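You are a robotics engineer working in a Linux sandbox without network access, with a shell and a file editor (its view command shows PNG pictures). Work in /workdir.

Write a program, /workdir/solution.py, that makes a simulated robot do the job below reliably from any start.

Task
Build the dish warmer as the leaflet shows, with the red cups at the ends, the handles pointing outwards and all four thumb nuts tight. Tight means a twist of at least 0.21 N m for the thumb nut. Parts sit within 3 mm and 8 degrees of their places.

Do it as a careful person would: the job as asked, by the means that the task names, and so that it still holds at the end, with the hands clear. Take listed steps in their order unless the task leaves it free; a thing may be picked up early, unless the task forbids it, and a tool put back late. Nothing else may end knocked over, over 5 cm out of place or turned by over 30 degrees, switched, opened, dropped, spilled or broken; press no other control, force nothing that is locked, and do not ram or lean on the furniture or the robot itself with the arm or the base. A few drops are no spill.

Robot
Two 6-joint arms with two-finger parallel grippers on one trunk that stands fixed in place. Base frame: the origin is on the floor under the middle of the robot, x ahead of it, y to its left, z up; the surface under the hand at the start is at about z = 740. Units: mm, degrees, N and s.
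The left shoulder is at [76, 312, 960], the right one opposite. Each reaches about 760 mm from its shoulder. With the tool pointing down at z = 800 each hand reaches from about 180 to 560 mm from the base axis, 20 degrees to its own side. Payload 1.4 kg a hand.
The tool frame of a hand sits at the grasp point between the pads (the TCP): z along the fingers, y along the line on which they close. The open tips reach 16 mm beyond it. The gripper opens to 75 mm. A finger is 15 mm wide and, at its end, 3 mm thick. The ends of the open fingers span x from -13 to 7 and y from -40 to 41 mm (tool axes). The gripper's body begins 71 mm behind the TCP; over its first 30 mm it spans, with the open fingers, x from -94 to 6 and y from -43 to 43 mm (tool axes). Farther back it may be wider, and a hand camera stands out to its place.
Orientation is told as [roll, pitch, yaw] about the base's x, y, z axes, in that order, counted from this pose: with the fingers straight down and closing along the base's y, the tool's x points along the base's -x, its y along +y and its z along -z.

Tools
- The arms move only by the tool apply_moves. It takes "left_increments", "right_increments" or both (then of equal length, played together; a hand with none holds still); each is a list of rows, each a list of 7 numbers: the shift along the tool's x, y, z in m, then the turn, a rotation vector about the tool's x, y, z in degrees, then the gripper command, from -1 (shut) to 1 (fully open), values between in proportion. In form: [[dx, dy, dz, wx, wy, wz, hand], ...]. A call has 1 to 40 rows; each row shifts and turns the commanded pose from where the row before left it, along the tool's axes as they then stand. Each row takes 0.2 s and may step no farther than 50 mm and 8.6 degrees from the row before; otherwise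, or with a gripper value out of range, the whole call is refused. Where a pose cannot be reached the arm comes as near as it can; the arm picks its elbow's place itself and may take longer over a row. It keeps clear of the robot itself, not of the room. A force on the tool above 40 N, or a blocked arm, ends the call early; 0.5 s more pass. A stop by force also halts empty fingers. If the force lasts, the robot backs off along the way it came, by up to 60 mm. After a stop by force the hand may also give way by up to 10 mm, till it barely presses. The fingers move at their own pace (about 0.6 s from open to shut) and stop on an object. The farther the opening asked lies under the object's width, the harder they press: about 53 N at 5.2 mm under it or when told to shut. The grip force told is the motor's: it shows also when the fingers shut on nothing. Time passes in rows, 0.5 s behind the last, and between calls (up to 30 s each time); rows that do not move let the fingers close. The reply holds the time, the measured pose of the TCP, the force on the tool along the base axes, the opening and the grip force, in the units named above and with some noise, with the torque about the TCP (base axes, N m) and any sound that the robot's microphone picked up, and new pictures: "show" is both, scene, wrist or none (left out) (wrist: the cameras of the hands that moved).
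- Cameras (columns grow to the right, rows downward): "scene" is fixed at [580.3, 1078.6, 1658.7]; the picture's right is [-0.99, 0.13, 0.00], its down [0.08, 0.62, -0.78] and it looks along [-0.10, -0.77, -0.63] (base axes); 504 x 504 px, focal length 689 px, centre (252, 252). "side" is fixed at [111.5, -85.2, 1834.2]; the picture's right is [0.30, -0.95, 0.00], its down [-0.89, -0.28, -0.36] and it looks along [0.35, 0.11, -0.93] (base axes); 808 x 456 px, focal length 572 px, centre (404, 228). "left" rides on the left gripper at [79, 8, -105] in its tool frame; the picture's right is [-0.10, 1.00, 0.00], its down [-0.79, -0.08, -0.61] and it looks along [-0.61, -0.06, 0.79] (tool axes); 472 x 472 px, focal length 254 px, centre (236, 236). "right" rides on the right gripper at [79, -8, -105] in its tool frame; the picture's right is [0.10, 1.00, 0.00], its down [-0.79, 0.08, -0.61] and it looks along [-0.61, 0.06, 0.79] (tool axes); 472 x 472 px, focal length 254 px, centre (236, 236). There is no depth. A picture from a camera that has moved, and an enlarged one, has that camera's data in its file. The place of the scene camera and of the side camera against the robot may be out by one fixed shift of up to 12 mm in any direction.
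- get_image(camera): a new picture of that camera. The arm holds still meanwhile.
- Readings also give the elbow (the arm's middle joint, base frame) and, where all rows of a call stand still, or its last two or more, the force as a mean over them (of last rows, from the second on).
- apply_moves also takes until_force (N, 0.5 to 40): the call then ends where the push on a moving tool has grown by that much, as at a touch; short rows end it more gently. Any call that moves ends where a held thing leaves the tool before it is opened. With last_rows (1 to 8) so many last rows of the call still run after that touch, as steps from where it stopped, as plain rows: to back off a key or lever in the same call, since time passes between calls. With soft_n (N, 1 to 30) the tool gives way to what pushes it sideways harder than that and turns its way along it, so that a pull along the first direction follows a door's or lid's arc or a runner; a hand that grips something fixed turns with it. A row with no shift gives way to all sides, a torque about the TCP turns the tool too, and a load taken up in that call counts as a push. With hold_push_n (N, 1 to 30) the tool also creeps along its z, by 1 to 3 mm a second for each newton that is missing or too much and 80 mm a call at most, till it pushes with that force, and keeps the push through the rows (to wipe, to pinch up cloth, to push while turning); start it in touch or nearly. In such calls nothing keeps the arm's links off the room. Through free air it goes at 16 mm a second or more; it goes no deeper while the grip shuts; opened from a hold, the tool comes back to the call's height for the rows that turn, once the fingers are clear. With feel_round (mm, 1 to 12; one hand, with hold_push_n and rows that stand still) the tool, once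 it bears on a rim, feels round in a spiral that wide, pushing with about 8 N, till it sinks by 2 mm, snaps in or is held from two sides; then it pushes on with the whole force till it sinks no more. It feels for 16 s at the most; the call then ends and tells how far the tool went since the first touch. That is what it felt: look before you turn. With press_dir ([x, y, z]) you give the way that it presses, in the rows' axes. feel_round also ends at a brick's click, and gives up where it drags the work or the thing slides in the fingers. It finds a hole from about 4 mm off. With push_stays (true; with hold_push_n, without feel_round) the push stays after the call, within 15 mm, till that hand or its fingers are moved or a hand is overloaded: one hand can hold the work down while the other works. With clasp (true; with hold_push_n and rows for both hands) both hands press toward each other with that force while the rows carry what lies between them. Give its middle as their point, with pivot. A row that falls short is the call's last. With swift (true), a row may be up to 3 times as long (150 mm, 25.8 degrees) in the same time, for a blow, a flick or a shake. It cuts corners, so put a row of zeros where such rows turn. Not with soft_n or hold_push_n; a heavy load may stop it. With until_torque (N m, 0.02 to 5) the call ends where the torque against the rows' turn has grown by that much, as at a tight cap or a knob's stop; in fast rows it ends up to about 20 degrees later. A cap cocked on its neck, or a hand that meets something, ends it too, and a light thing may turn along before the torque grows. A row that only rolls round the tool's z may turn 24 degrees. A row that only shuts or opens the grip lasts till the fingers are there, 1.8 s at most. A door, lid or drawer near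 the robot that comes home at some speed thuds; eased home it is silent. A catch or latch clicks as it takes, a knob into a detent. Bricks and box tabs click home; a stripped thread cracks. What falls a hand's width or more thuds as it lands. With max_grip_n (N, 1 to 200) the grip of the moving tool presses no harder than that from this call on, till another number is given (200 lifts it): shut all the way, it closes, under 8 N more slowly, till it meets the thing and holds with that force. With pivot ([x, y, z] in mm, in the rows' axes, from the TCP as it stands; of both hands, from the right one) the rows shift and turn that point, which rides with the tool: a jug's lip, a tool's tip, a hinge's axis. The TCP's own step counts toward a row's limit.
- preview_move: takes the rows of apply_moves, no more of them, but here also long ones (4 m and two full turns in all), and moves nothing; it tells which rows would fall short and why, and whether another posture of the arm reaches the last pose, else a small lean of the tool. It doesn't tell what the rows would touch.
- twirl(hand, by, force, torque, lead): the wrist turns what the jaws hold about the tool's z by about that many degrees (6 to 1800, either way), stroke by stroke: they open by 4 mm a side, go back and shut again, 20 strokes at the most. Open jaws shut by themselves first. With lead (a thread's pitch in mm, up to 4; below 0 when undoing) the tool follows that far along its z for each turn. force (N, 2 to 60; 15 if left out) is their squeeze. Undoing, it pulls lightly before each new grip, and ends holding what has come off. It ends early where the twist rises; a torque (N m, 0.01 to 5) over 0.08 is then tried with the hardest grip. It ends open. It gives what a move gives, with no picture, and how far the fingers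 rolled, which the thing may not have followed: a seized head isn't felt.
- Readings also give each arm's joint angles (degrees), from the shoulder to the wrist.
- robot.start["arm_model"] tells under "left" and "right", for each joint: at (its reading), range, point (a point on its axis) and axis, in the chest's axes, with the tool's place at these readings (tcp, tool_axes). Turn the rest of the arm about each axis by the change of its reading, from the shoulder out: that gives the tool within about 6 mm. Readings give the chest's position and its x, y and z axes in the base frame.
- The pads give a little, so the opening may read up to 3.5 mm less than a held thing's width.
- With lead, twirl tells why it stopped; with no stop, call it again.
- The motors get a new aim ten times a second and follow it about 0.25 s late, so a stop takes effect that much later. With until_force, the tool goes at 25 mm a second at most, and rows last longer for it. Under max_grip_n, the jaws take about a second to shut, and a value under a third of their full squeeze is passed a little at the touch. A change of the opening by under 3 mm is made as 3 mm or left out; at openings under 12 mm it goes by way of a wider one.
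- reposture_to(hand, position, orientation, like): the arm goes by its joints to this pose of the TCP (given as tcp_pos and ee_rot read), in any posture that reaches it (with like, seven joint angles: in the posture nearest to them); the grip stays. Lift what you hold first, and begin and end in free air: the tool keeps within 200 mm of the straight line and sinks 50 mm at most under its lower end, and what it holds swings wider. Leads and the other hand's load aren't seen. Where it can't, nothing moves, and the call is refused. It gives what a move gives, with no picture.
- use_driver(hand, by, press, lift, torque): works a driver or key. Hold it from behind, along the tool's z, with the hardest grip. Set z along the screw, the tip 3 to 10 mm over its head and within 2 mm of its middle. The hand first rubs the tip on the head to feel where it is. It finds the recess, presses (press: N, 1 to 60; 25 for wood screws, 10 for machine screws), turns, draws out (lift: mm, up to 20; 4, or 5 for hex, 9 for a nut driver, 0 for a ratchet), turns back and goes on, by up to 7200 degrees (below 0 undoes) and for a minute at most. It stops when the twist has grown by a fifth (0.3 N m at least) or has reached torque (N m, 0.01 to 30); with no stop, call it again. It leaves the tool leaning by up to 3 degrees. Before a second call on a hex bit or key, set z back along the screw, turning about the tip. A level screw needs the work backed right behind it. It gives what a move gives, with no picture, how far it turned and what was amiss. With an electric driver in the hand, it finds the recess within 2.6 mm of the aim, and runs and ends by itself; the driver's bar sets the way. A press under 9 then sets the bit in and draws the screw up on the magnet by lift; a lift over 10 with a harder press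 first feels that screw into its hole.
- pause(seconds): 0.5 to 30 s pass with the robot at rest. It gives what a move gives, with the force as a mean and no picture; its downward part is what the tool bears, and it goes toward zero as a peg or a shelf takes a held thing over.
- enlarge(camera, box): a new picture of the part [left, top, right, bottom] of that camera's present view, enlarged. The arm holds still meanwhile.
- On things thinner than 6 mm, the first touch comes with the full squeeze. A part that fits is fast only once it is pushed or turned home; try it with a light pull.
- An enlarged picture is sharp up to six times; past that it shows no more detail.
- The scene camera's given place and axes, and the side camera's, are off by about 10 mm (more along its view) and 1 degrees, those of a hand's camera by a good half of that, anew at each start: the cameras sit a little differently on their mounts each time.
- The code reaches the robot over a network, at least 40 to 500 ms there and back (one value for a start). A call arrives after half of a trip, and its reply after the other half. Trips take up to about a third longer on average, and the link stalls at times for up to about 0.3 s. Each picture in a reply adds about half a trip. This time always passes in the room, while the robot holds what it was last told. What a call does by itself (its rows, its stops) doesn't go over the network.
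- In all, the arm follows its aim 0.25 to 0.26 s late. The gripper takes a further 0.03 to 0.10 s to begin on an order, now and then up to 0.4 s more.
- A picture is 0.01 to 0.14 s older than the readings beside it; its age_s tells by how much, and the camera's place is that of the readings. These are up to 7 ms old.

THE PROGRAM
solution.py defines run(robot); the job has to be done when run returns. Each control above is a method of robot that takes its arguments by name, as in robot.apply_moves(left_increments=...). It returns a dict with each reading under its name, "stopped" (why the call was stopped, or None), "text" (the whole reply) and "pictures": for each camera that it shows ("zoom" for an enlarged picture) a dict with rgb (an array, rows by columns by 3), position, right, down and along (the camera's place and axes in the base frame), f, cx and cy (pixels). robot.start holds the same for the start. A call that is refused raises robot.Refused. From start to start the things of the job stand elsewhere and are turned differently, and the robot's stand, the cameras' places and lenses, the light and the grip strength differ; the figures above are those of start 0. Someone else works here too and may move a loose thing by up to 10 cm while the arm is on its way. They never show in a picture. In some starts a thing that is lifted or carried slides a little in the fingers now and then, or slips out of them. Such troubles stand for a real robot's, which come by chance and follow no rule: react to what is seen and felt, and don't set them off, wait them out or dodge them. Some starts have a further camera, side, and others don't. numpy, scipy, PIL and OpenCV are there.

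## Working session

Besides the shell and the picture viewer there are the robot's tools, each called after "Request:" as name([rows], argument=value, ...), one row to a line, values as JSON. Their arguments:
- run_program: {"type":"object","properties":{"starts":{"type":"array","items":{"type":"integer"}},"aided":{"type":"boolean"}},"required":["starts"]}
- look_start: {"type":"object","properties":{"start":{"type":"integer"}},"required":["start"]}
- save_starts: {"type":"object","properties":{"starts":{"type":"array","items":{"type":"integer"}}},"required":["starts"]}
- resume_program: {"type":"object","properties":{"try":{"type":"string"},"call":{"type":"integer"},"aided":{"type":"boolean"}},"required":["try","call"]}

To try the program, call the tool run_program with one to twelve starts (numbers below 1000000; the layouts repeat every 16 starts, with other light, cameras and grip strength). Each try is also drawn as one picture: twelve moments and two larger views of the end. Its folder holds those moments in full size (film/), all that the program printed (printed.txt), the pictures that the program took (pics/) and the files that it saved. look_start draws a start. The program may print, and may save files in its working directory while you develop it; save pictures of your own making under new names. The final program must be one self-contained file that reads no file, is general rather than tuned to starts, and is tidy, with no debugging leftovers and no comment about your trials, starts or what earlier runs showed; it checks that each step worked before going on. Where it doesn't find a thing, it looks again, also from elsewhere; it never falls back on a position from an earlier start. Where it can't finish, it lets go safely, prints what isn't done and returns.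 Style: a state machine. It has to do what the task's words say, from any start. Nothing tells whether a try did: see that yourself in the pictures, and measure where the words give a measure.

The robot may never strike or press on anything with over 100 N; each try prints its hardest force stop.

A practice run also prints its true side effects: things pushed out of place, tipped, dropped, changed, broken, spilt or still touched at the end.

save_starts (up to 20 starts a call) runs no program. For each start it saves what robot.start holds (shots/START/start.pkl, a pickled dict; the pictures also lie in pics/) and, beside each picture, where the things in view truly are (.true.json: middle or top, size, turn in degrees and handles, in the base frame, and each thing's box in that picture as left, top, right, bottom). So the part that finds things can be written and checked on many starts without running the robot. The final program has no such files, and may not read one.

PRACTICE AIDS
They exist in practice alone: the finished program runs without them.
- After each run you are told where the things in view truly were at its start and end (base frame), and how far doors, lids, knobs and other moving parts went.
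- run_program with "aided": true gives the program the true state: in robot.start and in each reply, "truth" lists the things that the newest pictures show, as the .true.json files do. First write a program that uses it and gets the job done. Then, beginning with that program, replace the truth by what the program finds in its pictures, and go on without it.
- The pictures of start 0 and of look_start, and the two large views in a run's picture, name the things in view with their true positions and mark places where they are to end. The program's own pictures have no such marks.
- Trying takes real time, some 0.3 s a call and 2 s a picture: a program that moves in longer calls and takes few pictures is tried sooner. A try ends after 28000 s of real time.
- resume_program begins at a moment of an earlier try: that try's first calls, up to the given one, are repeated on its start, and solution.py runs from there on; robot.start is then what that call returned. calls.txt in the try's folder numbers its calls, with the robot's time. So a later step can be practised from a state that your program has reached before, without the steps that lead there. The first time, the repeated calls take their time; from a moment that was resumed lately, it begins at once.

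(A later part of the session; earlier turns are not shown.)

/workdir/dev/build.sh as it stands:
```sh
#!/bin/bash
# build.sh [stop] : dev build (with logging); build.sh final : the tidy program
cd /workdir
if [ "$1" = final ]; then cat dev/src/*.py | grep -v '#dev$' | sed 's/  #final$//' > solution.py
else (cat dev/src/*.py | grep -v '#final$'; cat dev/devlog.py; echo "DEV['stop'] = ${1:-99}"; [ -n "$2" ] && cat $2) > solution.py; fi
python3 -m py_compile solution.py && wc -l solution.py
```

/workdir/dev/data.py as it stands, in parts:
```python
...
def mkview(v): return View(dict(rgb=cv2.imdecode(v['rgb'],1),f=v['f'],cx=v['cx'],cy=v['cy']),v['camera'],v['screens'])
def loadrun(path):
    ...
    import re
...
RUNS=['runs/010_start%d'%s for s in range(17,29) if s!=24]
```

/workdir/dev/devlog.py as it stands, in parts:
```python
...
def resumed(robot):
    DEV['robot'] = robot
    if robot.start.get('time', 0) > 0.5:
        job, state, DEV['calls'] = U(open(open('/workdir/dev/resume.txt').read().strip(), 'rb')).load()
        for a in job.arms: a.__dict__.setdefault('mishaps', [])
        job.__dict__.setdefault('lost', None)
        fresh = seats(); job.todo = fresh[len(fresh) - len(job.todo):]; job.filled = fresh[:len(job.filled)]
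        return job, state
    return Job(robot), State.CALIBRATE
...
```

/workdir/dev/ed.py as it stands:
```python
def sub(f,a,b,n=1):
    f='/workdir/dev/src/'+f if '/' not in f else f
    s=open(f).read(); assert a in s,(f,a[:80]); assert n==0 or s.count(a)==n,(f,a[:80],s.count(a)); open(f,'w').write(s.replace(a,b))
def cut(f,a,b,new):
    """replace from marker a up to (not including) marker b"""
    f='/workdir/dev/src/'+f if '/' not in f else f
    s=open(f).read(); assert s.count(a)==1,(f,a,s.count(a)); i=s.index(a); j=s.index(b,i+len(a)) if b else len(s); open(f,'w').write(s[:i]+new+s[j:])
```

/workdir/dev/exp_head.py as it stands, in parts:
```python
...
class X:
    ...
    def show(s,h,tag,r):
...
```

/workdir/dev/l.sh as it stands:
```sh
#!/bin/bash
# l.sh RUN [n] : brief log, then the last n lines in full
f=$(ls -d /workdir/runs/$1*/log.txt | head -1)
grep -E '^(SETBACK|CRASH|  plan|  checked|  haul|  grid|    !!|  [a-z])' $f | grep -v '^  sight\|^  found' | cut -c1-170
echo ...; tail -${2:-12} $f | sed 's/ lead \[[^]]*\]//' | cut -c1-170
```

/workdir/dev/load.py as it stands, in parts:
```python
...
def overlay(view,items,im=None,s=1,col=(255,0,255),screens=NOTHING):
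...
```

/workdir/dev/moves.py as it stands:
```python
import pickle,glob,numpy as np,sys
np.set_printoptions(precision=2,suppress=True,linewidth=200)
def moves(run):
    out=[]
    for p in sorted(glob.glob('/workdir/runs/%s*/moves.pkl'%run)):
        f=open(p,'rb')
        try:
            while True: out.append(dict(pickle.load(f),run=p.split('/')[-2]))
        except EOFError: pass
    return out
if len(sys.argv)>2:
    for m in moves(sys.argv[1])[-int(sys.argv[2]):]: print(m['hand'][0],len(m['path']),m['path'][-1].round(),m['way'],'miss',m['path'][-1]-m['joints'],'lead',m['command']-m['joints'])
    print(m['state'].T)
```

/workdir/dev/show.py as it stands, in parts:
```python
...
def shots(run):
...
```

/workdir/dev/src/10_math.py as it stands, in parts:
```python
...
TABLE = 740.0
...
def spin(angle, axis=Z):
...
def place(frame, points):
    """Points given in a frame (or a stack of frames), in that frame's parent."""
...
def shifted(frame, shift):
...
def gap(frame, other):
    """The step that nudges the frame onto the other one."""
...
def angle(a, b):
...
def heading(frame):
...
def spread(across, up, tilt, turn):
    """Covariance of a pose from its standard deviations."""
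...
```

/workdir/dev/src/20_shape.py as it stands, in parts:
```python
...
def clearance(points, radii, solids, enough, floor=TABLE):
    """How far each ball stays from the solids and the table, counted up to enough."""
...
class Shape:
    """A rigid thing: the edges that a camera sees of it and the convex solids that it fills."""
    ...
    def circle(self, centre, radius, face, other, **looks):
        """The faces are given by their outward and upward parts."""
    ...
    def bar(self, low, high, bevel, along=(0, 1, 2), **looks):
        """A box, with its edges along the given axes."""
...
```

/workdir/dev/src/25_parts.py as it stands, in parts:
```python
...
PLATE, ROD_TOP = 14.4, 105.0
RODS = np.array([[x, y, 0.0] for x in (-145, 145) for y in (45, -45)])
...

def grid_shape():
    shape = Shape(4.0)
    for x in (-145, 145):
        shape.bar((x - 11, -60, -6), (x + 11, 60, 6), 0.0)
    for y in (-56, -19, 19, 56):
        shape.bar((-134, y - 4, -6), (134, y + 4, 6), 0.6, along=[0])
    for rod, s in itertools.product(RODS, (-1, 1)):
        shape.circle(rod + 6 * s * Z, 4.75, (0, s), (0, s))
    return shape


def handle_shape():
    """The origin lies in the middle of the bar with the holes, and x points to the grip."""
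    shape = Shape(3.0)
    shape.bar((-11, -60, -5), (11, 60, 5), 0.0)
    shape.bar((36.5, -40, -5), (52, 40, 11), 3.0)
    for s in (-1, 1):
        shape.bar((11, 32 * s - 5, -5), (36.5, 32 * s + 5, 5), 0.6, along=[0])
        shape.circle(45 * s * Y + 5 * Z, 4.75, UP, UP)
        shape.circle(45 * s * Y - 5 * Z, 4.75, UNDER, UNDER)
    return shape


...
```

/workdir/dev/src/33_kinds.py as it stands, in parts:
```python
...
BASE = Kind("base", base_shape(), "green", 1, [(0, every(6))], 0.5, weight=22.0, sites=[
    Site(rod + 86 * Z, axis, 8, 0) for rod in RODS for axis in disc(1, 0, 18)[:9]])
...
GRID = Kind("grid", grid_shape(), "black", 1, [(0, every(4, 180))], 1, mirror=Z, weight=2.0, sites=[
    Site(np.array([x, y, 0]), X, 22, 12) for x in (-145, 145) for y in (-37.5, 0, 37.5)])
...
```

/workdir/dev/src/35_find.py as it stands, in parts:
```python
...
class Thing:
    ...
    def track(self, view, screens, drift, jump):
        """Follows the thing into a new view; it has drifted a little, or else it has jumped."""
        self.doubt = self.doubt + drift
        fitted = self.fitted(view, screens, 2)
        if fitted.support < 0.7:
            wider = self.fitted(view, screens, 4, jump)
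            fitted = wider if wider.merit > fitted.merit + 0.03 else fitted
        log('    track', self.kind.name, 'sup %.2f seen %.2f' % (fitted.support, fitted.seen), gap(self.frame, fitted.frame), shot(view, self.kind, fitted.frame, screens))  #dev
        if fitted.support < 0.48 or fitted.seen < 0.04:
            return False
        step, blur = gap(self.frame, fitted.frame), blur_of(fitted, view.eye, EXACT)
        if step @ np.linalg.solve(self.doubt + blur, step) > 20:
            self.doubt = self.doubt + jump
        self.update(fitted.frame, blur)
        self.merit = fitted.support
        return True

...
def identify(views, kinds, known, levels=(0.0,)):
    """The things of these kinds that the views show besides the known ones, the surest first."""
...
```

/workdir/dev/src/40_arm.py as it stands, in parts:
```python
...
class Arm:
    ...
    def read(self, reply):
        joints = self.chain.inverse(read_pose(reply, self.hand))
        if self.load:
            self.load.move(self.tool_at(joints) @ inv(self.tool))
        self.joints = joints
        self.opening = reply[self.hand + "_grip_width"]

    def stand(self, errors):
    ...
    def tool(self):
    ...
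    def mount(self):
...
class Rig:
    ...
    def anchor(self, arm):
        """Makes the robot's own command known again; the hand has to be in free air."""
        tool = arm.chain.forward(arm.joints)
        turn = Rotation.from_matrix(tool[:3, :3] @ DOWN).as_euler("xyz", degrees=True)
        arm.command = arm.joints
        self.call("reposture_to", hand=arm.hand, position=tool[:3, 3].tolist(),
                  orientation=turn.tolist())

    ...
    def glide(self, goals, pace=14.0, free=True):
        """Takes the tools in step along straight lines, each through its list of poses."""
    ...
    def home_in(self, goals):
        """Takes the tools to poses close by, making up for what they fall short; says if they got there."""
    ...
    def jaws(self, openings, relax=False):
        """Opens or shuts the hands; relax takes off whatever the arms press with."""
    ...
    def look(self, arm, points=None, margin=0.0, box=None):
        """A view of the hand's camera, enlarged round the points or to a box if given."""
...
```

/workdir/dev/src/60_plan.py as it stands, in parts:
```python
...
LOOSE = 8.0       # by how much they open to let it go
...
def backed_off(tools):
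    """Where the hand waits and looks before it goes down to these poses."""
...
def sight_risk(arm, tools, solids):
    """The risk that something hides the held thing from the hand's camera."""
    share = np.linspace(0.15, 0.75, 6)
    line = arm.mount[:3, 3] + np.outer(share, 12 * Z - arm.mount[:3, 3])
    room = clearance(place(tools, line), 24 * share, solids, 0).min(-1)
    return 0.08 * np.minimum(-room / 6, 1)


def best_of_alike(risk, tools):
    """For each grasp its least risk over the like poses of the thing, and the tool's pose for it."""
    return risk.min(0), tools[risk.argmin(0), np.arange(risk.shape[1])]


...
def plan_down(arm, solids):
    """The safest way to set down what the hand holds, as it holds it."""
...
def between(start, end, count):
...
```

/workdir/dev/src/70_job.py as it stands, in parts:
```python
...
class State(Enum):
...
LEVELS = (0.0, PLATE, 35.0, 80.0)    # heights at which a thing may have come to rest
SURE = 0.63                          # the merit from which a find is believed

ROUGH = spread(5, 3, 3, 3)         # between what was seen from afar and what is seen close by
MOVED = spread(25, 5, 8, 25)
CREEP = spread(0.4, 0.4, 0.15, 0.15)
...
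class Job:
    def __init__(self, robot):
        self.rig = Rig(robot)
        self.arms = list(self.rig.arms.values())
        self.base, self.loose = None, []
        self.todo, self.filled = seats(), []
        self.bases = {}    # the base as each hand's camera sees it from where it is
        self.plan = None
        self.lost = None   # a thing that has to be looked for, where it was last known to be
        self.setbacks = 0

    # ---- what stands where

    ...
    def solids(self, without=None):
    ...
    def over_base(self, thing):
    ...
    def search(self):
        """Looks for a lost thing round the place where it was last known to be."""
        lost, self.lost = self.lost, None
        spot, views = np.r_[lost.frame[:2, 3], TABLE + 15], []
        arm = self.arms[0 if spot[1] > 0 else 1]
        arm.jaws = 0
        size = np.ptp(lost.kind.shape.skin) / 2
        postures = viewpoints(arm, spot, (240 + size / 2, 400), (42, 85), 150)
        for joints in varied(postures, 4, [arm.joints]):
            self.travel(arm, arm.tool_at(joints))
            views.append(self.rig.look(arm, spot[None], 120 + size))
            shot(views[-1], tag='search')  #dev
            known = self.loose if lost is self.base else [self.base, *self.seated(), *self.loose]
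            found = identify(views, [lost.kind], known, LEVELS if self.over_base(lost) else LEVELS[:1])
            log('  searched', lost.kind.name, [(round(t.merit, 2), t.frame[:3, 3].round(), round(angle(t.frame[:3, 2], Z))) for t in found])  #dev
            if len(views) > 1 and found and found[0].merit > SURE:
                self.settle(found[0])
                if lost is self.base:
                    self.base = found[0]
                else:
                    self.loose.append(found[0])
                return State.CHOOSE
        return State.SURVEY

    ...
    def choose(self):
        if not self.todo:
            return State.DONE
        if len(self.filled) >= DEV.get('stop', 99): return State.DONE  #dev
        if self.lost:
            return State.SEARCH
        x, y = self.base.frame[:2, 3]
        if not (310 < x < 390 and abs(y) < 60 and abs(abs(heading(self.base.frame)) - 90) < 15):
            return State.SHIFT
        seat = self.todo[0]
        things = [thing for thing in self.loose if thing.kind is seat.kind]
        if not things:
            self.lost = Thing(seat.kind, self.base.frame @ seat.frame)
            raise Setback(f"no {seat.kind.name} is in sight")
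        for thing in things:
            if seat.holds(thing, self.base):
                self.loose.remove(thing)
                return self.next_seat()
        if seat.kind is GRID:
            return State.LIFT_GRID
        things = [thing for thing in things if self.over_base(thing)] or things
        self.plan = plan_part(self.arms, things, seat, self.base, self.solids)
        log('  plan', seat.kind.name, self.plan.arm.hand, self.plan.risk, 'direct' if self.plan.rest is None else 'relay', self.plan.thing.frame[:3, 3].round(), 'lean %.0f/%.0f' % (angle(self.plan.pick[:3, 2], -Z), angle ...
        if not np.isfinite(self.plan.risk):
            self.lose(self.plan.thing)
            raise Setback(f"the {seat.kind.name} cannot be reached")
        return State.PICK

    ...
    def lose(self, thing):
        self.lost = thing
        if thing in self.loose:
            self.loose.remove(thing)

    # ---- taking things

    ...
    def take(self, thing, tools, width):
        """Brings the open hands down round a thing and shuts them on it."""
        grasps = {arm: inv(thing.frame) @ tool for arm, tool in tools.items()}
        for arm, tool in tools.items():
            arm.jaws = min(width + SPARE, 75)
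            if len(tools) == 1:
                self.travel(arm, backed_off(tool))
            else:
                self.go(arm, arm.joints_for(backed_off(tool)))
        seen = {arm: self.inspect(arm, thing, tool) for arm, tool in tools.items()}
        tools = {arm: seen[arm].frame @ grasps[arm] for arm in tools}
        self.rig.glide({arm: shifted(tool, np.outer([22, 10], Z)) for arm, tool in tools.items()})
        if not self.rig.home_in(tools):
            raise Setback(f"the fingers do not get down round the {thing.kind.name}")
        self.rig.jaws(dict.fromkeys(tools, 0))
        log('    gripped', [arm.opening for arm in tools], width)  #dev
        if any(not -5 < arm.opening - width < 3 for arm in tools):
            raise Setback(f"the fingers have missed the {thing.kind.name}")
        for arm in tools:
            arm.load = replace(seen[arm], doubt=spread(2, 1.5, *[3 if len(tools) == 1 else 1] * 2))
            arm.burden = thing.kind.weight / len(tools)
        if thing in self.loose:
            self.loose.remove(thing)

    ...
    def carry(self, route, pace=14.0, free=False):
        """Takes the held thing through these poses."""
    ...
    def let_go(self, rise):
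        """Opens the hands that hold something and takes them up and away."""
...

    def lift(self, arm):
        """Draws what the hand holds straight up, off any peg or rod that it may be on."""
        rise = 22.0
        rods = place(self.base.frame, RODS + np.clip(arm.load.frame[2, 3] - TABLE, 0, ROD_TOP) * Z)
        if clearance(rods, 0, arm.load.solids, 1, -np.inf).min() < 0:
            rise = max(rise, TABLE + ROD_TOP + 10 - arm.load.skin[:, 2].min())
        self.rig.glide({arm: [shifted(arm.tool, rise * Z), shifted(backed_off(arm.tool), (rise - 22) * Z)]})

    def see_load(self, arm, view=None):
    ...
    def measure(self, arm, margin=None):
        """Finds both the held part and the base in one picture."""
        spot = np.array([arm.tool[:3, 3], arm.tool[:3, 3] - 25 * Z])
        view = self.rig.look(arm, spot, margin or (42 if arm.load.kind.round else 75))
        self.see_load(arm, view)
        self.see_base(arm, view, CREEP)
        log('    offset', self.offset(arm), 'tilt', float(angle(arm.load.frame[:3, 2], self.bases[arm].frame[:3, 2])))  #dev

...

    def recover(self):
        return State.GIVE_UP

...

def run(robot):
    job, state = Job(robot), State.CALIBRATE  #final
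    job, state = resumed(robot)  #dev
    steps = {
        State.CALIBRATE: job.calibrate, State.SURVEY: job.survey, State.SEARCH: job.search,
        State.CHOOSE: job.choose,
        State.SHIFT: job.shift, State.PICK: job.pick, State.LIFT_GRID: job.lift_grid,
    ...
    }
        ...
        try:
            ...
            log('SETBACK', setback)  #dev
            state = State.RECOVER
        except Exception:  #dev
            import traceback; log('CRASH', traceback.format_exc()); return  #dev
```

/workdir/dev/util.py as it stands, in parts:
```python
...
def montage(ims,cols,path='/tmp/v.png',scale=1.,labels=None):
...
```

```bash
cd /workdir; dev/l.sh 021 40
```

```text
  plan pillar left 0.06 direct [642. 179. 768.] lean 30/30 put [ 305. -140.  799.]
SETBACK the base is not where it was
...
== CHOOSE call 276 t 0 cpu 0.39
  plan pillar left 0.06 direct [642. 179. 768.] lean 30/30 put [ 305. -140.  799.]
== PICK call 276 t 0 cpu 0.88
    right 13 free miss [-2.99 -1.9   1.62 -0.55 -0.38 -0.72] F [4.3, -1.8, 1.4] w 31.30
    left 12 free miss [-2.34 -8.22  5.31 -0.48 -0.16 -0.84] F [-11.8, 2.3, -0.6] w 34.10
    track pillar sup 0.93 seen 1.00 [ 4.23 -2.02  1.48 -0.18 -0.59 -0.  ] #0
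    left 5 free miss [ 0.35 -1.85  2.71 -0.07 -0.21  0.31] F [0.6, -0.5, 2.6] w 34.10
    left 3 touch miss [ 1.98  0.18  7.05 -0.32 -0.44  0.11] F [0.6, -1.4, 2.3] w 34.10
    left 2 touch miss [ 1.61 -2.7   6.5  -0.1  -0.62 -0.24] F [1.5, -0.2, 3.3] w 34.10
    left 2 touch miss [ 1.78 -0.16  4.86 -0.14 -0.49  0.01] F [1.2, -1.0, 2.2] w 34.10
    gripped [18.9] 20
    left 6 free miss [-1.57 -0.1  -8.74  0.25  0.97  0.06] F [13.4, -3.0, 0.5] w 18.90
    track pillar sup 0.91 seen 0.64 [-0.59  1.67 -0.26 -0.24 -0.38  0.03] #1
    in hand [ 3.81 -0.03 15.52] [-0.5   0.   -0.87]
== FIT call 286 t 514.10 cpu 1.09
    left 12 free miss [-4.3  -0.01 -0.59  0.2   0.41 -0.99] F [4.4, -8.7, 0.6] w 18.90
    track pillar sup 0.89 seen 0.64 [ 0.14 -0.62 -0.3   0.15 -0.02 -0.  ] #2
    in hand [ 3.74 -0.04 15.62] [-0.5   0.   -0.87]
    track base sup 0.83 seen 0.20 [ 1.27 -2.05  0.8  -0.48  0.1  -0.49] #3
    offset [  2.29   5.41 113.15] tilt 0.76
    lowest 2
    left 3 free miss [ 0.8   3.89 -1.21  0.46  0.03  0.04] F [0.6, -1.4, 2.2] w 18.90
    track pillar sup 0.82 seen 0.64 [ 0.18 -0.16 -0.07  0.14  0.03  0.01] #4
    in hand [ 3.68  0.04 15.68] [-0.5  -0.   -0.86]
    track base sup 0.90 seen 0.02 [0.91 0.19 0.06 0.01 0.01 0.13] #5
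SETBACK the base is not where it was
== RECOVER call 290 t 521.00 cpu 1.28
== GIVE_UP call 290 t 521.00 cpu 1.28
```

```bash
cd /workdir; python3 dev/show.py 021 1 2 3 4 5
```

```text
(no output)
```

View /tmp/v.png

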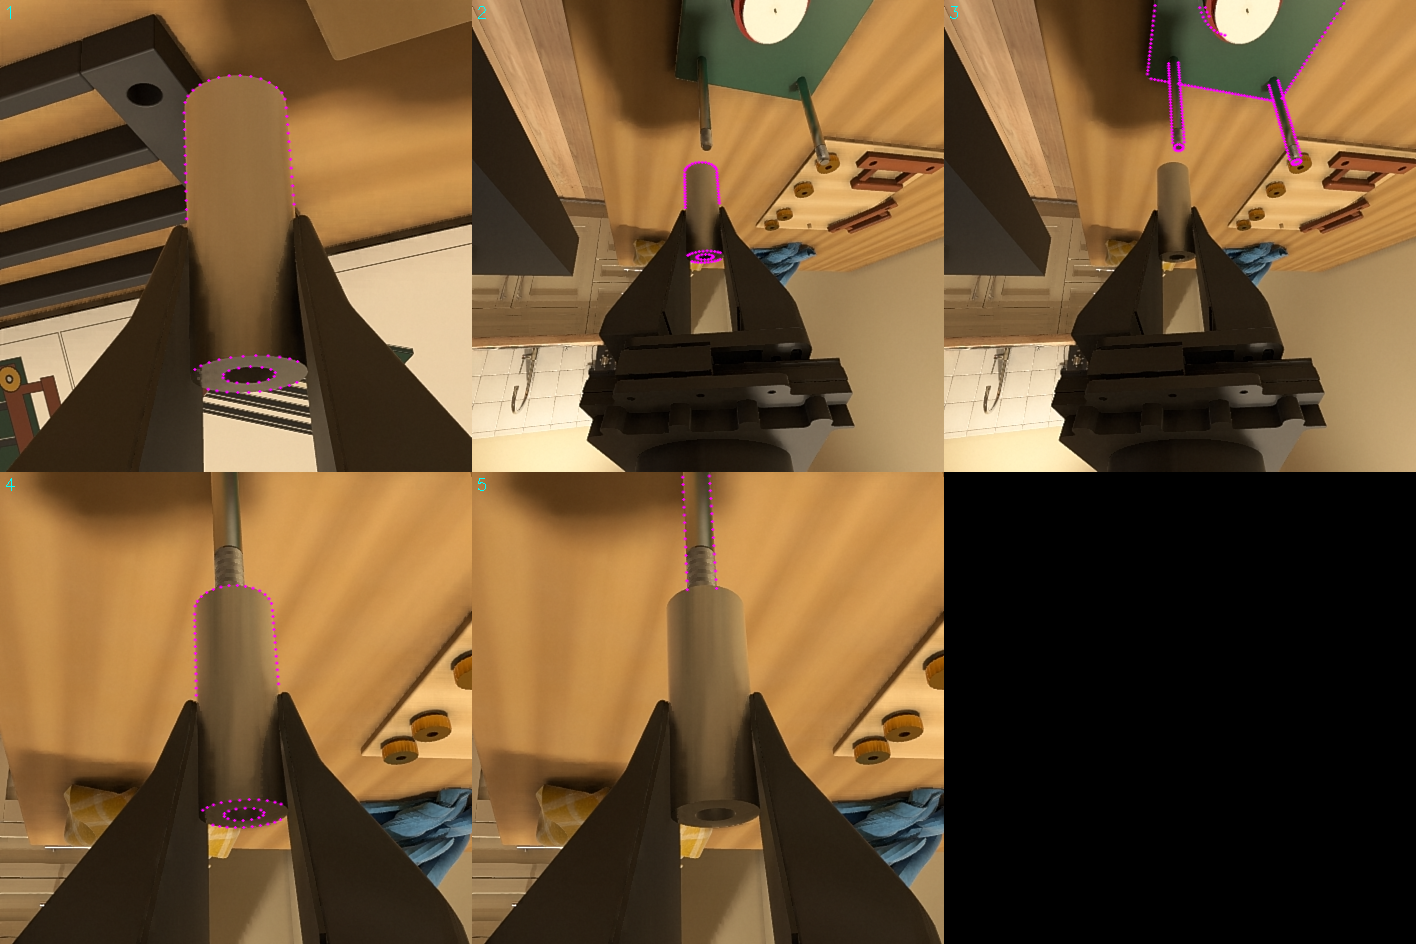

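```bash
cd /workdir; cat > /tmp/e.py <<'E'
exec(open('/workdir/dev/ed.py').read())
cut('70_job.py','''        spot = np.array([arm.tool[:3, 3], arm.tool[:3, 3] - 25 * Z])''','''        self.see_load(arm, view)''','''        spots = np.array([arm.tool[:3, 3], np.r_[arm.tool[:2, 3], TABLE]])
        view = self.rig.look(arm, spots, margin or (38 if arm.load.kind.round else 75))
''')
cut('60_plan.py','''    """The risk that something hides the held''','''

def best_of_alike''','''    """The risk that the hand's camera misses the held thing or what lies under it."""
    share = np.linspace(0.15, 0.75, 6)
    line = arm.mount[:3, 3] + np.outer(share, 12 * Z - arm.mount[:3, 3])
    room = clearance(place(tools, line), 24 * share, solids, 0).min(-1)
    cameras = tools @ arm.mount
    foot = tools[:, :3, 3] * [1, 1, 0] + (TABLE + PLATE) * Z
    aside = angle(foot - cameras[:, :3, 3], cameras[:, :3, 2])
    return 0.08 * np.minimum(-room / 6, 1) + 0.15 * np.clip((aside - 34) / 10, 0, 1)
''')
E
python3 /tmp/e.py; dev/build.sh 14; echo /workdir/runs/021_start21/state0286.pkl > dev/resume.txt
```

```text
2124 solution.py
```

Request:
resume_program(try="021_start21", call=286)

```text
start 21: the program ran to its end; ended at 706 s after 100 calls; force stops 0; side effects: dw grid is still touched; picture: runs/022_start21/film.png
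truly, at the start (base frame, mm): warmer base middle [452.0, 79.0, 792.0], turned -3.0 degrees; top grid middle [703.0, 0.0, 746.0], turned -90.0 degrees; candle cup middle [514.0, 370.0, 758.0], turned -90.0 degrees; tea light middle [586.0, 440.0, 756.0], turned -90.0 degrees; candle cup middle [514.0, 440.0, 758.0], turned -90.0 degrees; tea light middle [586.0, 370.0, 756.0], turned -90.0 degrees; candle cup middle [514.0, 230.0, 758.0], turned -90.0 degrees; tea light middle [586.0, 300.0, 756.0], turned -90.0 degrees; candle cup middle [514.0, 300.0, 758.0], turned -90.0 degrees; tea light middle [586.0, 230.0, 756.0], turned -90.0 degrees; china pillar middle [668.0, 519.0, 749.0], turned -6.0 degrees; china pillar middle [636.0, 382.0, 775.0], turned -51.0 degrees; china pillar middle [661.0, 322.0, 775.0], turned 100.0 degrees; china pillar middle [636.0, 183.0, 767.0], turned 160.0 degrees; wooden handle middle [594.0, -235.0, 756.0], turned -86.0 degrees; wooden handle middle [679.0, -368.0, 755.0], turned -28.0 degrees
truly, at the end (base frame, mm): warmer base middle [342.0, 3.0, 792.0], turned 92.0 degrees; top grid middle [704.0, 0.0, 746.0], turned -90.0 degrees; candle cup middle [328.0, 93.0, 764.0], turned -107.0 degrees; tea light middle [328.0, 94.0, 774.0], turned -178.0 degrees; candle cup middle [330.0, 34.0, 764.0], turned 41.0 degrees; tea light middle [329.0, 33.0, 774.0], turned -140.0 degrees; candle cup middle [332.0, -27.0, 764.0], turned -139.0 degrees; tea light middle [333.0, -88.0, 774.0], turned -128.0 degrees; candle cup middle [332.0, -87.0, 764.0], turned -149.0 degrees; tea light middle [332.0, -26.0, 774.0], turned -139.0 degrees; china pillar middle [383.0, 149.0, 781.0], turned -123.0 degrees; china pillar middle [391.0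, -140.0, 781.0], turned -97.0 degrees; china pillar middle [292.0, 147.0, 781.0], turned 17.0 degrees; china pillar middle [301.0, -142.0, 781.0], turned 106.0 degrees; wooden handle middle [594.0, -235.0, 756.0], turned -86.0 degrees; wooden handle middle [679.0, -368.0, 755.0], turned -28.0 degrees
```

```bash
cd /workdir; dev/l.sh 022 40
```

```text
  checked pillar True [ 0.16  0.75  0.03 -0.23 -0.36  0.  ]
  plan pillar left 0.08 direct [652. 378. 776.] lean 30/30 put [ 393. -143.  799.]
  checked pillar True [ 0.39  0.24  0.13 -0.39 -0.31  0.  ]
  plan pillar left 0.12 direct [678. 318. 776.] lean 37/37 put [303. 151. 799.]
  checked pillar True [-0.72 -0.17 -0.19 -0.13  0.07 -0.  ]
  plan pillar left 0.35 relay [677. 514. 750.] lean 45/0 put [390. 255. 762.]
  plan pillar left 0.14 direct [389. 255. 750.] lean 38/52 put [392. 153. 796.]
  checked pillar True [ 0.37 -0.68  0.19 -0.28 -0.05 -0.  ]
  grid risk inf
  haul 0.84 [597.26 -12.85 746.  ] 89.66 height 8.00
SETBACK the fingers do not get down round the grid
...
    track base sup 0.83 seen 0.19 [ 1.54  1.63 -0.3  -0.1   0.16  0.27] #44
    offset [-1.33  2.13 96.28] tilt 179.58
    left 1 free miss [0.83 0.6  0.67 0.35 0.17 0.03] F [-6.1, -3.0, 1.6] w 17.40
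    track pillar sup 0.93 seen 0.67 [-0.05  0.01  0.06 -0.    0.08 -0.  ] #45
    in hand [-3.44  0.01 14.96] [-0.79  0.    0.61]
    track base sup 0.83 seen 0.18 [ 0.36  0.46  0.29 -0.14  0.12  0.13] #46
    offset [ 0.27 -0.5  96.39] tilt 179.57
    left 7 touch miss [-0.8  -0.55  1.42 -0.08 -0.21 -0.18] F [0.2, -0.6, 3.0] w 17.40
    track pillar sup 0.93 seen 0.67 [-0.01  0.02  0.09 -0.03  0.03 -0.  ] #47
    in hand [-3.42  0.01 14.95] [-0.79  0.    0.61]
    track base sup 0.81 seen 0.15 [-0.19 -0.18  0.69 -0.27  0.06 -0.01] #48
    offset [-0.56  0.64 82.88] tilt 179.78
    left 9 touch miss [ 0.25 -0.58  1.83 -0.05 -0.03 -0.04] F [-4.4, -1.5, 3.7] w 17.40
    down [-0.69 -0.23  3.88]
    left 9 free miss [ 0.36  0.02 -0.66  0.07 -0.19 -0.05] F [-1.0, -0.2, -4.4] w 27.30
== CHECK call 376 t 683.50 cpu 5.28
    track base sup 0.81 seen 0.11 [-0.46 -0.22 -0.45  0.34  0.07 -0.06] #49
    track pillar sup 0.91 seen 0.87 [ 0.37 -0.69  0.18 -0.29 -0.05  0.  ] #50
  checked pillar True [ 0.37 -0.68  0.19 -0.28 -0.05 -0.  ]
== CHOOSE call 377 t 683.50 cpu 5.38
== LIFT_GRID call 377 t 683.50 cpu 5.38
  grid risk inf
  haul 0.84 [597.26 -12.85 746.  ] 89.66 height 8.00
    left 16 free miss [-1.99 -5.78  1.29 -0.37  0.04 -0.33] F [-11.0, 4.3, -0.2] w 36.30
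    right 14 free miss [-1.92  3.34  0.83  0.29 -0.1   0.43] F [-11.7, -3.4, 0.7] w 36.30
    track grid sup 0.86 seen 0.55 [ 2.87  3.26  0.33 -0.1  -1.47 -0.11] #51
    track grid sup 0.70 seen 0.45 [-0.13 -1.97 -2.45 -0.34 -0.92 -0.09] #52
    left 5 free miss [-0.93 -1.64 -2.4  -1.03  0.67 -0.13] F [-7.4, 1.9, 2.7] w 36.30
    right 5 free miss [-3.75  1.94  1.54  0.09  0.21  0.04] F [-6.5, -0.6, 3.8] w 36.30
    left 3 touch miss [ 5.05 -5.11 11.71 -0.65 -1.35  0.04] F [3.7, -0.8, 0.4] w 36.30
    right 3 touch miss [ 7.2   1.88 11.21  0.35 -1.71  0.01] F [-12.8, -1.3, 3.9] w 36.30
    left 4 touch miss [ 7.99 -4.71 17.08 -1.29 -2.02 -0.55] F [-7.1, 1.6, 0.4] w 36.30
    right 4 touch miss [11.78  3.4  17.97  0.74 -3.23  0.02] F [12.6, 3.6, -1.6] w 36.30
    left 4 touch miss [ 9.08 -4.99 17.55 -1.24 -2.22 -0.09] F [10.1, -2.6, 0.7] w 36.30
    right 4 touch miss [14.95  3.8  17.2   0.83 -3.94 -0.02] F [12.7, 4.3, 1.3] w 36.30
    left 4 touch miss [ 9.46 -4.36 16.16 -1.08 -2.33 -0.16] F [4.9, -3.8, 5.4] w 36.30
    right 4 touch miss [16.13  3.69 16.02  1.07 -4.26 -0.02] F [7.1, 2.6, 3.5] w 36.30
SETBACK the fingers do not get down round the grid
== RECOVER call 386 t 705.40 cpu 5.77
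== GIVE_UP call 386 t 705.40 cpu 5.77
```

```bash
cd /workdir; python3 dev/show.py 022 51 52; ls runs/022_start21/film; python3 dev/moves.py 022 8
```

```text
00_493s.png
01_519s.png
02_519s.png
03_546s.png
04_577s.png
05_577s.png
06_607s.png
07_607s.png
08_640s.png
09_674s.png
10_674s.png
11_706s.png
l 3 [ 18.  83.  24.  39. 100.  13.] [ 1. -1.  1. -1.  1. -1.] miss [-0.27 -0.8   3.66 -1.45 -0.04 -0.37] lead [ 0.47 -2.92  5.36 -2.96  0.79 -0.76]
r 3 [ 13.  75.  45.  17. 100.  11.] [-1.  1. -1. -1. -0. -1.] miss [-0.03  0.23  1.18  0.34 -0.04 -0.  ] lead [-0.46  2.07 -0.38 -0.24 -0.03 -0.6 ]
l 4 [ 18.  81.  31.  35. 100.  13.] [-1. -1.  1. -1. -1. -1.] miss [0.03 0.98 0.91 0.45 0.82 0.1 ] lead [-0.4  -1.14  2.61 -1.05 -0.8  -0.28]
r 4 [ 13.  74.  48.  15. 100.  11.] [-0. -1.  1. -1. -0. -0.] miss [-0.06  0.86  0.57  1.88 -0.02 -0.06] lead [-0.17 -0.94  0.82  1.3  -0.01 -0.02]
l 4 [ 18.  79.  35.  33. 100.  13.] [ 0. -1.  1. -1.  1.  1.] miss [-0.05  0.66  1.62  0.18  0.4  -0.26] lead [ 0.11 -1.46  3.32 -1.32  1.23  0.64]
r 4 [13. 73. 50. 13. 99. 11.] [-1. -0.  1.  1. -0. -1.] miss [-0.06  0.29  1.13  2.61 -0.1  -0.04] lead [-0.49  0.3   1.38  3.37 -0.09 -0.64]
l 4 [ 18.  78.  36.  32. 100.  12.] [-1.  1.  1. -1.  1. -1.] miss [-0.02  0.62  1.33  0.59  0.32 -0.07] lead [-0.45  1.13  3.03 -0.92  1.14 -0.45]
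r 4 [13. 73. 50. 13. 99. 11.] [-1.  1.  1.  1. -1. -1.] miss [ 0.02  0.07  1.08  3.22  0.07 -0.12] lead [-0.41  1.91  1.33  3.99 -0.88 -0.72]
[[-0.11  0.02 -0.65  0.09  0.01  0.04]
 [ 0.32  1.82  0.9   0.67  0.97  0.63]]
```

View /tmp/v.png

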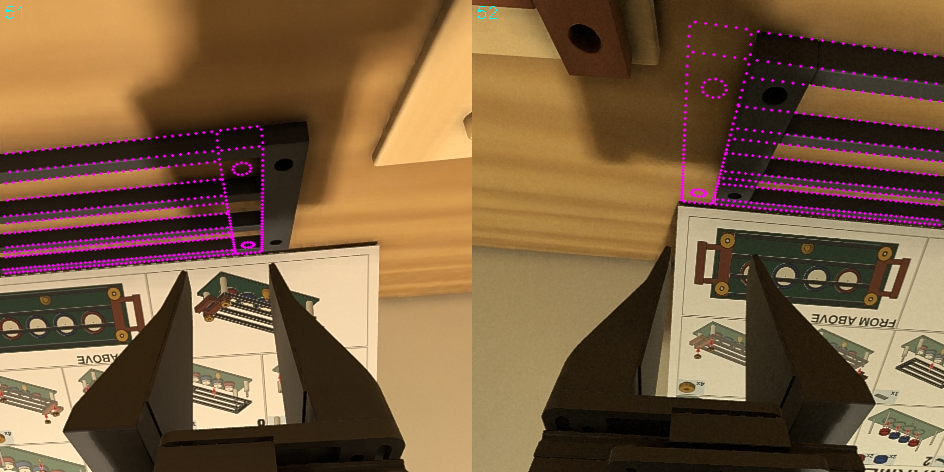

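View /workdir/runs/022_start21/film.png

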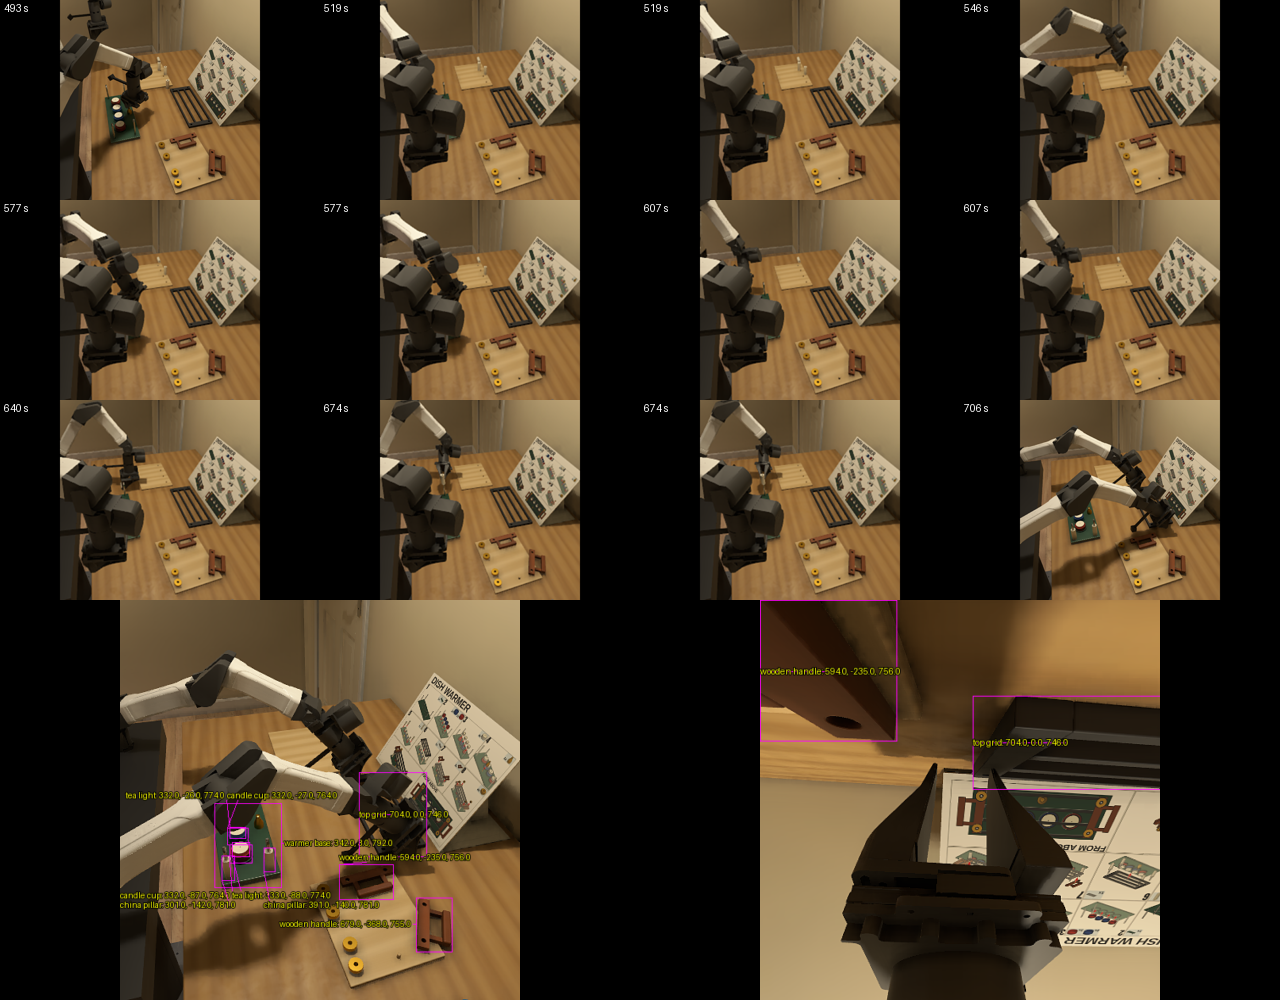

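```bash
cd /workdir; cat dev/data.py dev/load.py dev/t_find.py
```

```text
exec(open('/workdir/dev/load.py').read())
def mkview(v): return View(dict(rgb=cv2.imdecode(v['rgb'],1),f=v['f'],cx=v['cx'],cy=v['cy']),v['camera'],v['screens'])
def loadrun(path):
    o=pickle.load(open(path+'/out.pkl','rb'))
    for v in o['views']: v['view']=mkview(v)
    b=[t for t in o['truth'] if t['name']=='warmer base'][0]
    tb=shifted(spin(b['yaw']),[b['centre'][0],b['centre'][1],TABLE])
    import re
    l=[x for x in open(path+'/log.txt') if x.startswith('base ')][0]
    n=[float(x) for x in re.findall(r'-?\d+\.\d*',l)[:4]]
    mb=shifted(spin(n[3]),n[:3]); o['base']=mb; o['align']=mb@inv(tb)
    for t in o['truth']: t['at']=place(o['align'],t['centre'])
    return o
RUNS=['runs/010_start%d'%s for s in range(17,29) if s!=24]
"""exec the source parts into the caller's namespace (dev only)"""
import glob,os
os.environ.setdefault('OMP_NUM_THREADS','1')
def log(*a): pass
def shot(*a,**k): return ''
for _f in sorted(glob.glob('/workdir/dev/src/*.py')): exec(compile(open(_f).read(),_f,'exec'))
exec(open('/workdir/dev/util.py').read())
import time
def cam_of(p): return pose(p['position'],Rotation.from_matrix(np.array([p['right'],p['down'],p['along']]).T).as_matrix())
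def overlay(view,items,im=None,s=1,col=(255,0,255),screens=NOTHING):
    if im is None: im=cv2.resize(view.rgb,None,fx=s,fy=s,interpolation=cv2.INTER_CUBIC)
    for shape,frame in items:
        t=Trace(view,shape,frame,screens)
        for p in t.pixels: cv2.circle(im,(int((p[0]+.5)*s*8-4),int((p[1]+.5)*s*8-4)),7,col,-1,cv2.LINE_AA,3)
    return im
exec(open('/workdir/dev/data.py').read())
import sys
K=PARTS+BOARDS
NM={'red cup':'candle cup','blue cup':'candle cup','tea light':'tea light','pillar':'china pillar','handle':'wooden handle','grid':'top grid'}
for i in map(int,sys.argv[1:]):
    o=loadrun(RUNS[i]); VV=[v['view'] for v in o['views'] if v['tag']=='survey']
    t=time.time(); base=Thing(BASE,o['base'],spread(1,1,1,1)); F=identify(VV,K,[base]); s='%s %.0fs n=%d: '%(RUNS[i][-2:],time.time()-t,len(F))
    for k in K:
        s+=k.name[:3]+str(sum(f.kind is k for f in F))
        for f in F:
            if f.kind is k:
                x=''
                if k.name in NM:
                    c=place(f.frame,(f.kind.shape.skin.min(0)+f.kind.shape.skin.max(0))/2); d=min(np.linalg.norm(t['at']-c) for t in o['truth'] if t['name']==NM[k.name])
                    if d>9: x='(%.0fmm)'%d
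                if x or f.merit<.62: s+=' %.2f'%f.merit+x
        s+=' '
    print(s,'nutz',[round(f.frame[2,3]-740) for f in F if f.kind is NUT],[round(angle(f.frame[:3,2],Z)) for f in F if f.kind is NUT],flush=True); pickle.dump([(K.index(f.kind),f.frame,f.merit) for f in F],open('/tmp/found%d.pkl'%i,'wb'))
```

```bash
cd /workdir; cat > /tmp/e.py <<'E'
exec(open('/workdir/dev/ed.py').read())
cut('25_parts.py','''def grid_shape():''','''def handle_shape''','''def grid_shape():
    """Its ends count for more than its long bars, which look the same all along."""
    shape = Shape(1.5)
    for rod, s in itertools.product(RODS, (-1, 1)):
        shape.circle(rod + 6 * s * Z, 4.75, (0, s), (0, s))
    shape.pitch = 3.0
    for x in (-145, 145):
        shape.bar((x - 11, -60, -6), (x + 11, 60, 6), 0.0)
    shape.pitch = 12.0
    for y in (-56, -19, 19, 56):
        shape.bar((-134, y - 4, -6), (134, y + 4, 6), 0.6, along=[0])
    return shape


''')
E
python3 /tmp/e.py
cat > /tmp/t.py <<'E'
import sys; sys.argv=['x']
exec(open('/workdir/dev/show.py').read())
S=shots('022'); ims=[]
for n in (51,52):
    s=S[n]; V=mkview(s)
    for k in range(3):
        t=Thing(GRID,s['frame'],ROUGH*.3); ok=t.track(V,s['more'],CREEP,MOVED); print(ok,t.merit,gap(s['frame'],t.frame).round(1))
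    ims.append(overlay(V,[(GRID.shape,t.frame)],screens=s['more']))
montage(ims,2)
for r in RUNS:
    o=loadrun(r); VV=[v['view'] for v in o['views'] if v['tag']=='survey']; t0=time.time()
    F=identify(VV,[GRID],[Thing(BASE,o['base'],spread(1,1,1,1))]); tr=[t['at'] for t in o['truth'] if t['name']=='top grid'][0]
    print(r,[(round(f.merit,2),(f.frame[:3,3]-tr).round()) for f in F],round(time.time()-t0,1))
E
python3 /tmp/t.py
```

```text
True 0.7072065299895008 [-0. -0. -0. -0. -0. -0.]
True 0.7072065299895008 [-0. -0. -0. -0. -0. -0.]
True 0.7072065299895008 [-0. -0. -0. -0. -0. -0.]
True 0.5177357452810776 [-0.2  0.1  0.1  0.  -0.   0.2]
True 0.5178883198040632 [-0.1  0.1  0.   0.  -0.1  0.2]
True 0.5177357452810776 [-0.2  0.1  0.1  0.  -0.   0.2]
runs/010_start17 [(np.float64(0.76), array([ 2.,  1., -2.]))] 6.1
runs/010_start18 [(np.float64(0.77), array([ 2., -0., -0.]))] 5.3
runs/010_start19 [(np.float64(0.81), array([ 3., -1., -0.]))] 5.6
runs/010_start20 [(np.float64(0.79), array([ 2., -1., -0.]))] 5.5
runs/010_start21 [(np.float64(0.81), array([ 2., -0., -1.]))] 4.9
runs/010_start22 [(np.float64(0.8), array([ 3.,  1., -1.]))] 6.2
runs/010_start23 [(np.float64(0.71), array([ 2.,  0., -2.]))] 7.4
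runs/010_start25 [(np.float64(0.77), array([ 1.,  0., -1.]))] 6.1
runs/010_start26 [(np.float64(0.77), array([1., 2., 0.]))] 5.9
runs/010_start27 [(np.float64(0.77), array([ 3.,  0., -1.]))] 6.3
runs/010_start28 [(np.float64(0.83), array([ 2., -1., -1.]))] 6.5
```

View /tmp/v.png

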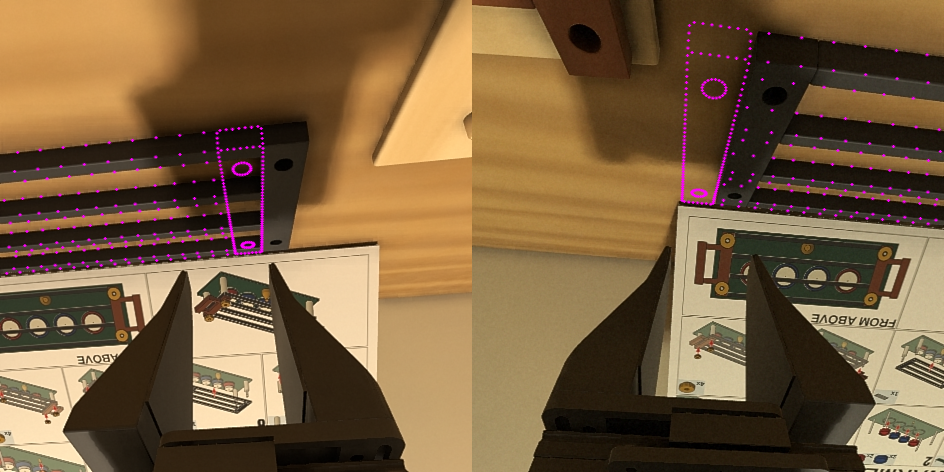

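```bash
cd /workdir; cat > /tmp/e.py <<'E'
exec(open('/workdir/dev/ed.py').read())
sub('35_find.py','''        if fitted.support < 0.7:
            wider = self.fitted(view, screens, 4, jump)
            fitted = wider if wider.merit > fitted.merit + 0.03 else fitted
''','''        for more in (jump * spread(1, 1, 0, 0), jump):
            if fitted.support < 0.78:
                wider = self.fitted(view, screens, 3, more)
                fitted = wider if wider.merit > fitted.merit + 0.03 else fitted
''')
E
python3 /tmp/e.py; sed -i 's/^for r in RUNS:/for r in []:/' /tmp/t.py; time python3 /tmp/t.py
```

```text
True 0.9467351958747093 [-0.1 22.2  0.3  0.   0.1  0. ]
True 0.9466897432175028 [-0.1 22.2  0.3  0.   0.1  0. ]
True 0.9469735726948937 [-0.2 22.2  0.3  0.   0.1  0. ]
True 0.8318028641381633 [ 0.3 24.4 -0.   0.   0.1 -0. ]
True 0.8316258946093058 [ 0.3 24.4 -0.   0.   0.1 -0. ]
True 0.8320220315179455 [ 0.3 24.4 -0.   0.   0.1 -0. ]
real	0m1.142s
user	0m1.095s
sys	0m0.036s
```

View /tmp/v.png

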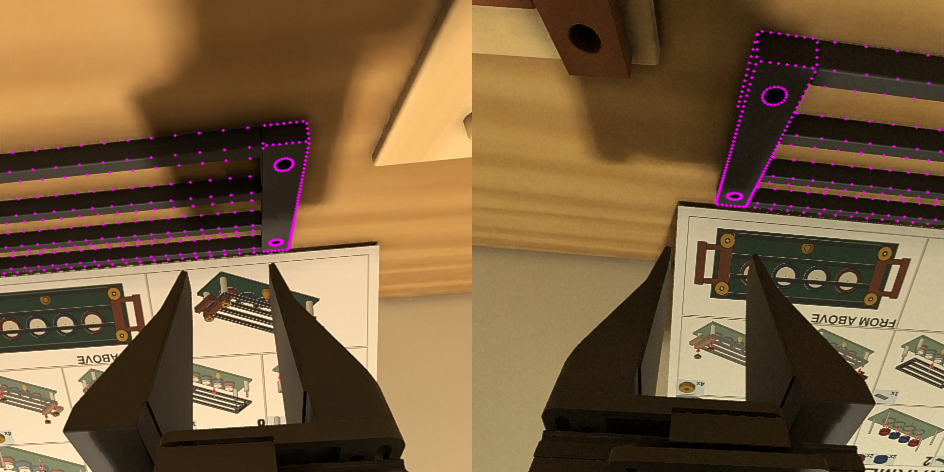

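```bash
cd /workdir; cat > /tmp/e.py <<'E'
exec(open('/workdir/dev/ed.py').read())
sub('40_arm.py','''        self.opening = reply[self.hand + "_grip_width"]
''','''        self.posture = list(reply[self.hand + "_joint angles"])
        self.opening = reply[self.hand + "_grip_width"]
''')
sub('40_arm.py','''                  orientation=turn.tolist())''','''                  orientation=turn.tolist(), like=arm.posture)''')
sub('70_job.py','''        self.setbacks = 0

    # ---- what stands where''','''        self.origin = None  # where the thing in both hands was taken from
        self.setbacks = 0

    # ---- what stands where''')
sub('70_job.py','''        if self.lost:
            return State.SEARCH
''','''        if self.lost:
            return State.SEARCH
        for arm in self.holders():
            self.plan = plan_down(arm, self.solids())
            return State.SET_DOWN
''')
sub('70_job.py','''        if thing in self.loose:
            self.loose.remove(thing)

    def holders''','''        self.origin = thing.frame
        if thing in self.loose:
            self.loose.remove(thing)

    def holders''')
sub('70_job.py','''        if not self.rig.home_in(tools):
            raise''','''        self.lost = thing
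        if not self.rig.home_in(tools):
            raise''')
sub('70_job.py','''        self.origin = thing.frame
''','''        self.lost, self.origin = None, thing.frame
''')
sub('70_job.py','''        lost, self.lost = self.lost, None
        spot''','''        lost = self.lost
        self.lose(lost)
        self.lost = None
        spot''')
cut('70_job.py','''    def recover(self):''','''def run(robot)''','''    def put_back(self):
        """Puts the grid down where it came from, or the base where it is."""
        thing = self.holders()[0].load
        goal = self.origin
        if thing.kind is BASE:
            goal = shifted(spin(heading(thing.frame)), np.r_[thing.frame[:2, 3], TABLE])
        route = between(thing.frame, goal, 6)
        route[:, 2, 3] = TABLE + ROD_TOP + 25 if self.over_base(thing) else thing.frame[2, 3]
        route[-1, 2, 3] = min(route[-1, 2, 3], TABLE + 60)
        self.carry(np.concatenate([route if thing.kind is GRID else route[:0], shifted(goal[None], -3 * Z)]))
        self.let_go(60)
        self.lost = self.base if thing.kind is BASE else Thing(GRID, goal)

    def free(self, arm):
        """Takes a hand up and away from whatever it touches."""
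        if arm.load:
            self.lift(arm, free=False)
        elif arm.tool[2, 3] < TABLE + 150:
            self.rig.jaws({arm: max(arm.jaws, min(arm.opening + LOOSE, 75))}, relax=True)
            self.rig.glide({arm: [shifted(arm.tool, 25 * Z), shifted(backed_off(arm.tool), 15 * Z)]}, free=False)
        self.rig.anchor(arm)

    def recover(self):
        for arm in self.arms:
            if self.plan and self.plan.arm is arm:
                arm.mishaps += [self.plan.pick, self.plan.put]
            if arm.load and arm.opening < 4:
                self.lost = self.base if arm.load.kind is BASE else arm.load
                arm.load, arm.burden = None, 0.0
        self.plan = None
        if any(arm.load.kind.weight for arm in self.holders()):
            self.put_back()
        for arm in self.arms:
            self.free(arm)
        return State.CHOOSE if self.base else State.CALIBRATE

    def give_up(self):
        return State.DONE


''')
sub('70_job.py','''    def lift(self, arm):''','''    def lift(self, arm, free=True):''')
sub('70_job.py','''        self.rig.glide({arm: [shifted(arm.tool, rise * Z), shifted(backed_off(arm.tool), (rise - 22) * Z)]})''',
'''        way = [shifted(arm.tool, rise * Z), shifted(backed_off(arm.tool), (rise - 22) * Z)]
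        self.rig.glide({arm: way}, free=free)''')
sub('70_job.py','''            state = State.RECOVER
''','''            job.setbacks += 1
            state = State.RECOVER if job.setbacks <= PATIENCE else State.GIVE_UP
''')
sub('70_job.py','''SURE = 0.63 ''','''PATIENCE = 3                         # setbacks that are borne for one part
SURE = 0.63 ''')
sub('/workdir/dev/devlog.py','''        job.__dict__.setdefault('lost', None)
''','''        for k, v in Job(robot).__dict__.items(): job.__dict__.setdefault(k, v)
        for a in job.arms: a.posture = list(robot.start[a.hand + '_joint angles']) if a.hand + '_joint angles' in robot.start else getattr(a, 'posture', None)
''')
sub('/workdir/dev/devlog.py','''for k, v in Job(robot).__dict__.items(): job.__dict__.setdefault(k, v)''','''for k in ('lost', 'origin'): job.__dict__.setdefault(k, None)''')
E
python3 /tmp/e.py; dev/build.sh 20; echo /workdir/runs/022_start21/state0377.pkl > dev/resume.txt
```

```text
2174 solution.py
```

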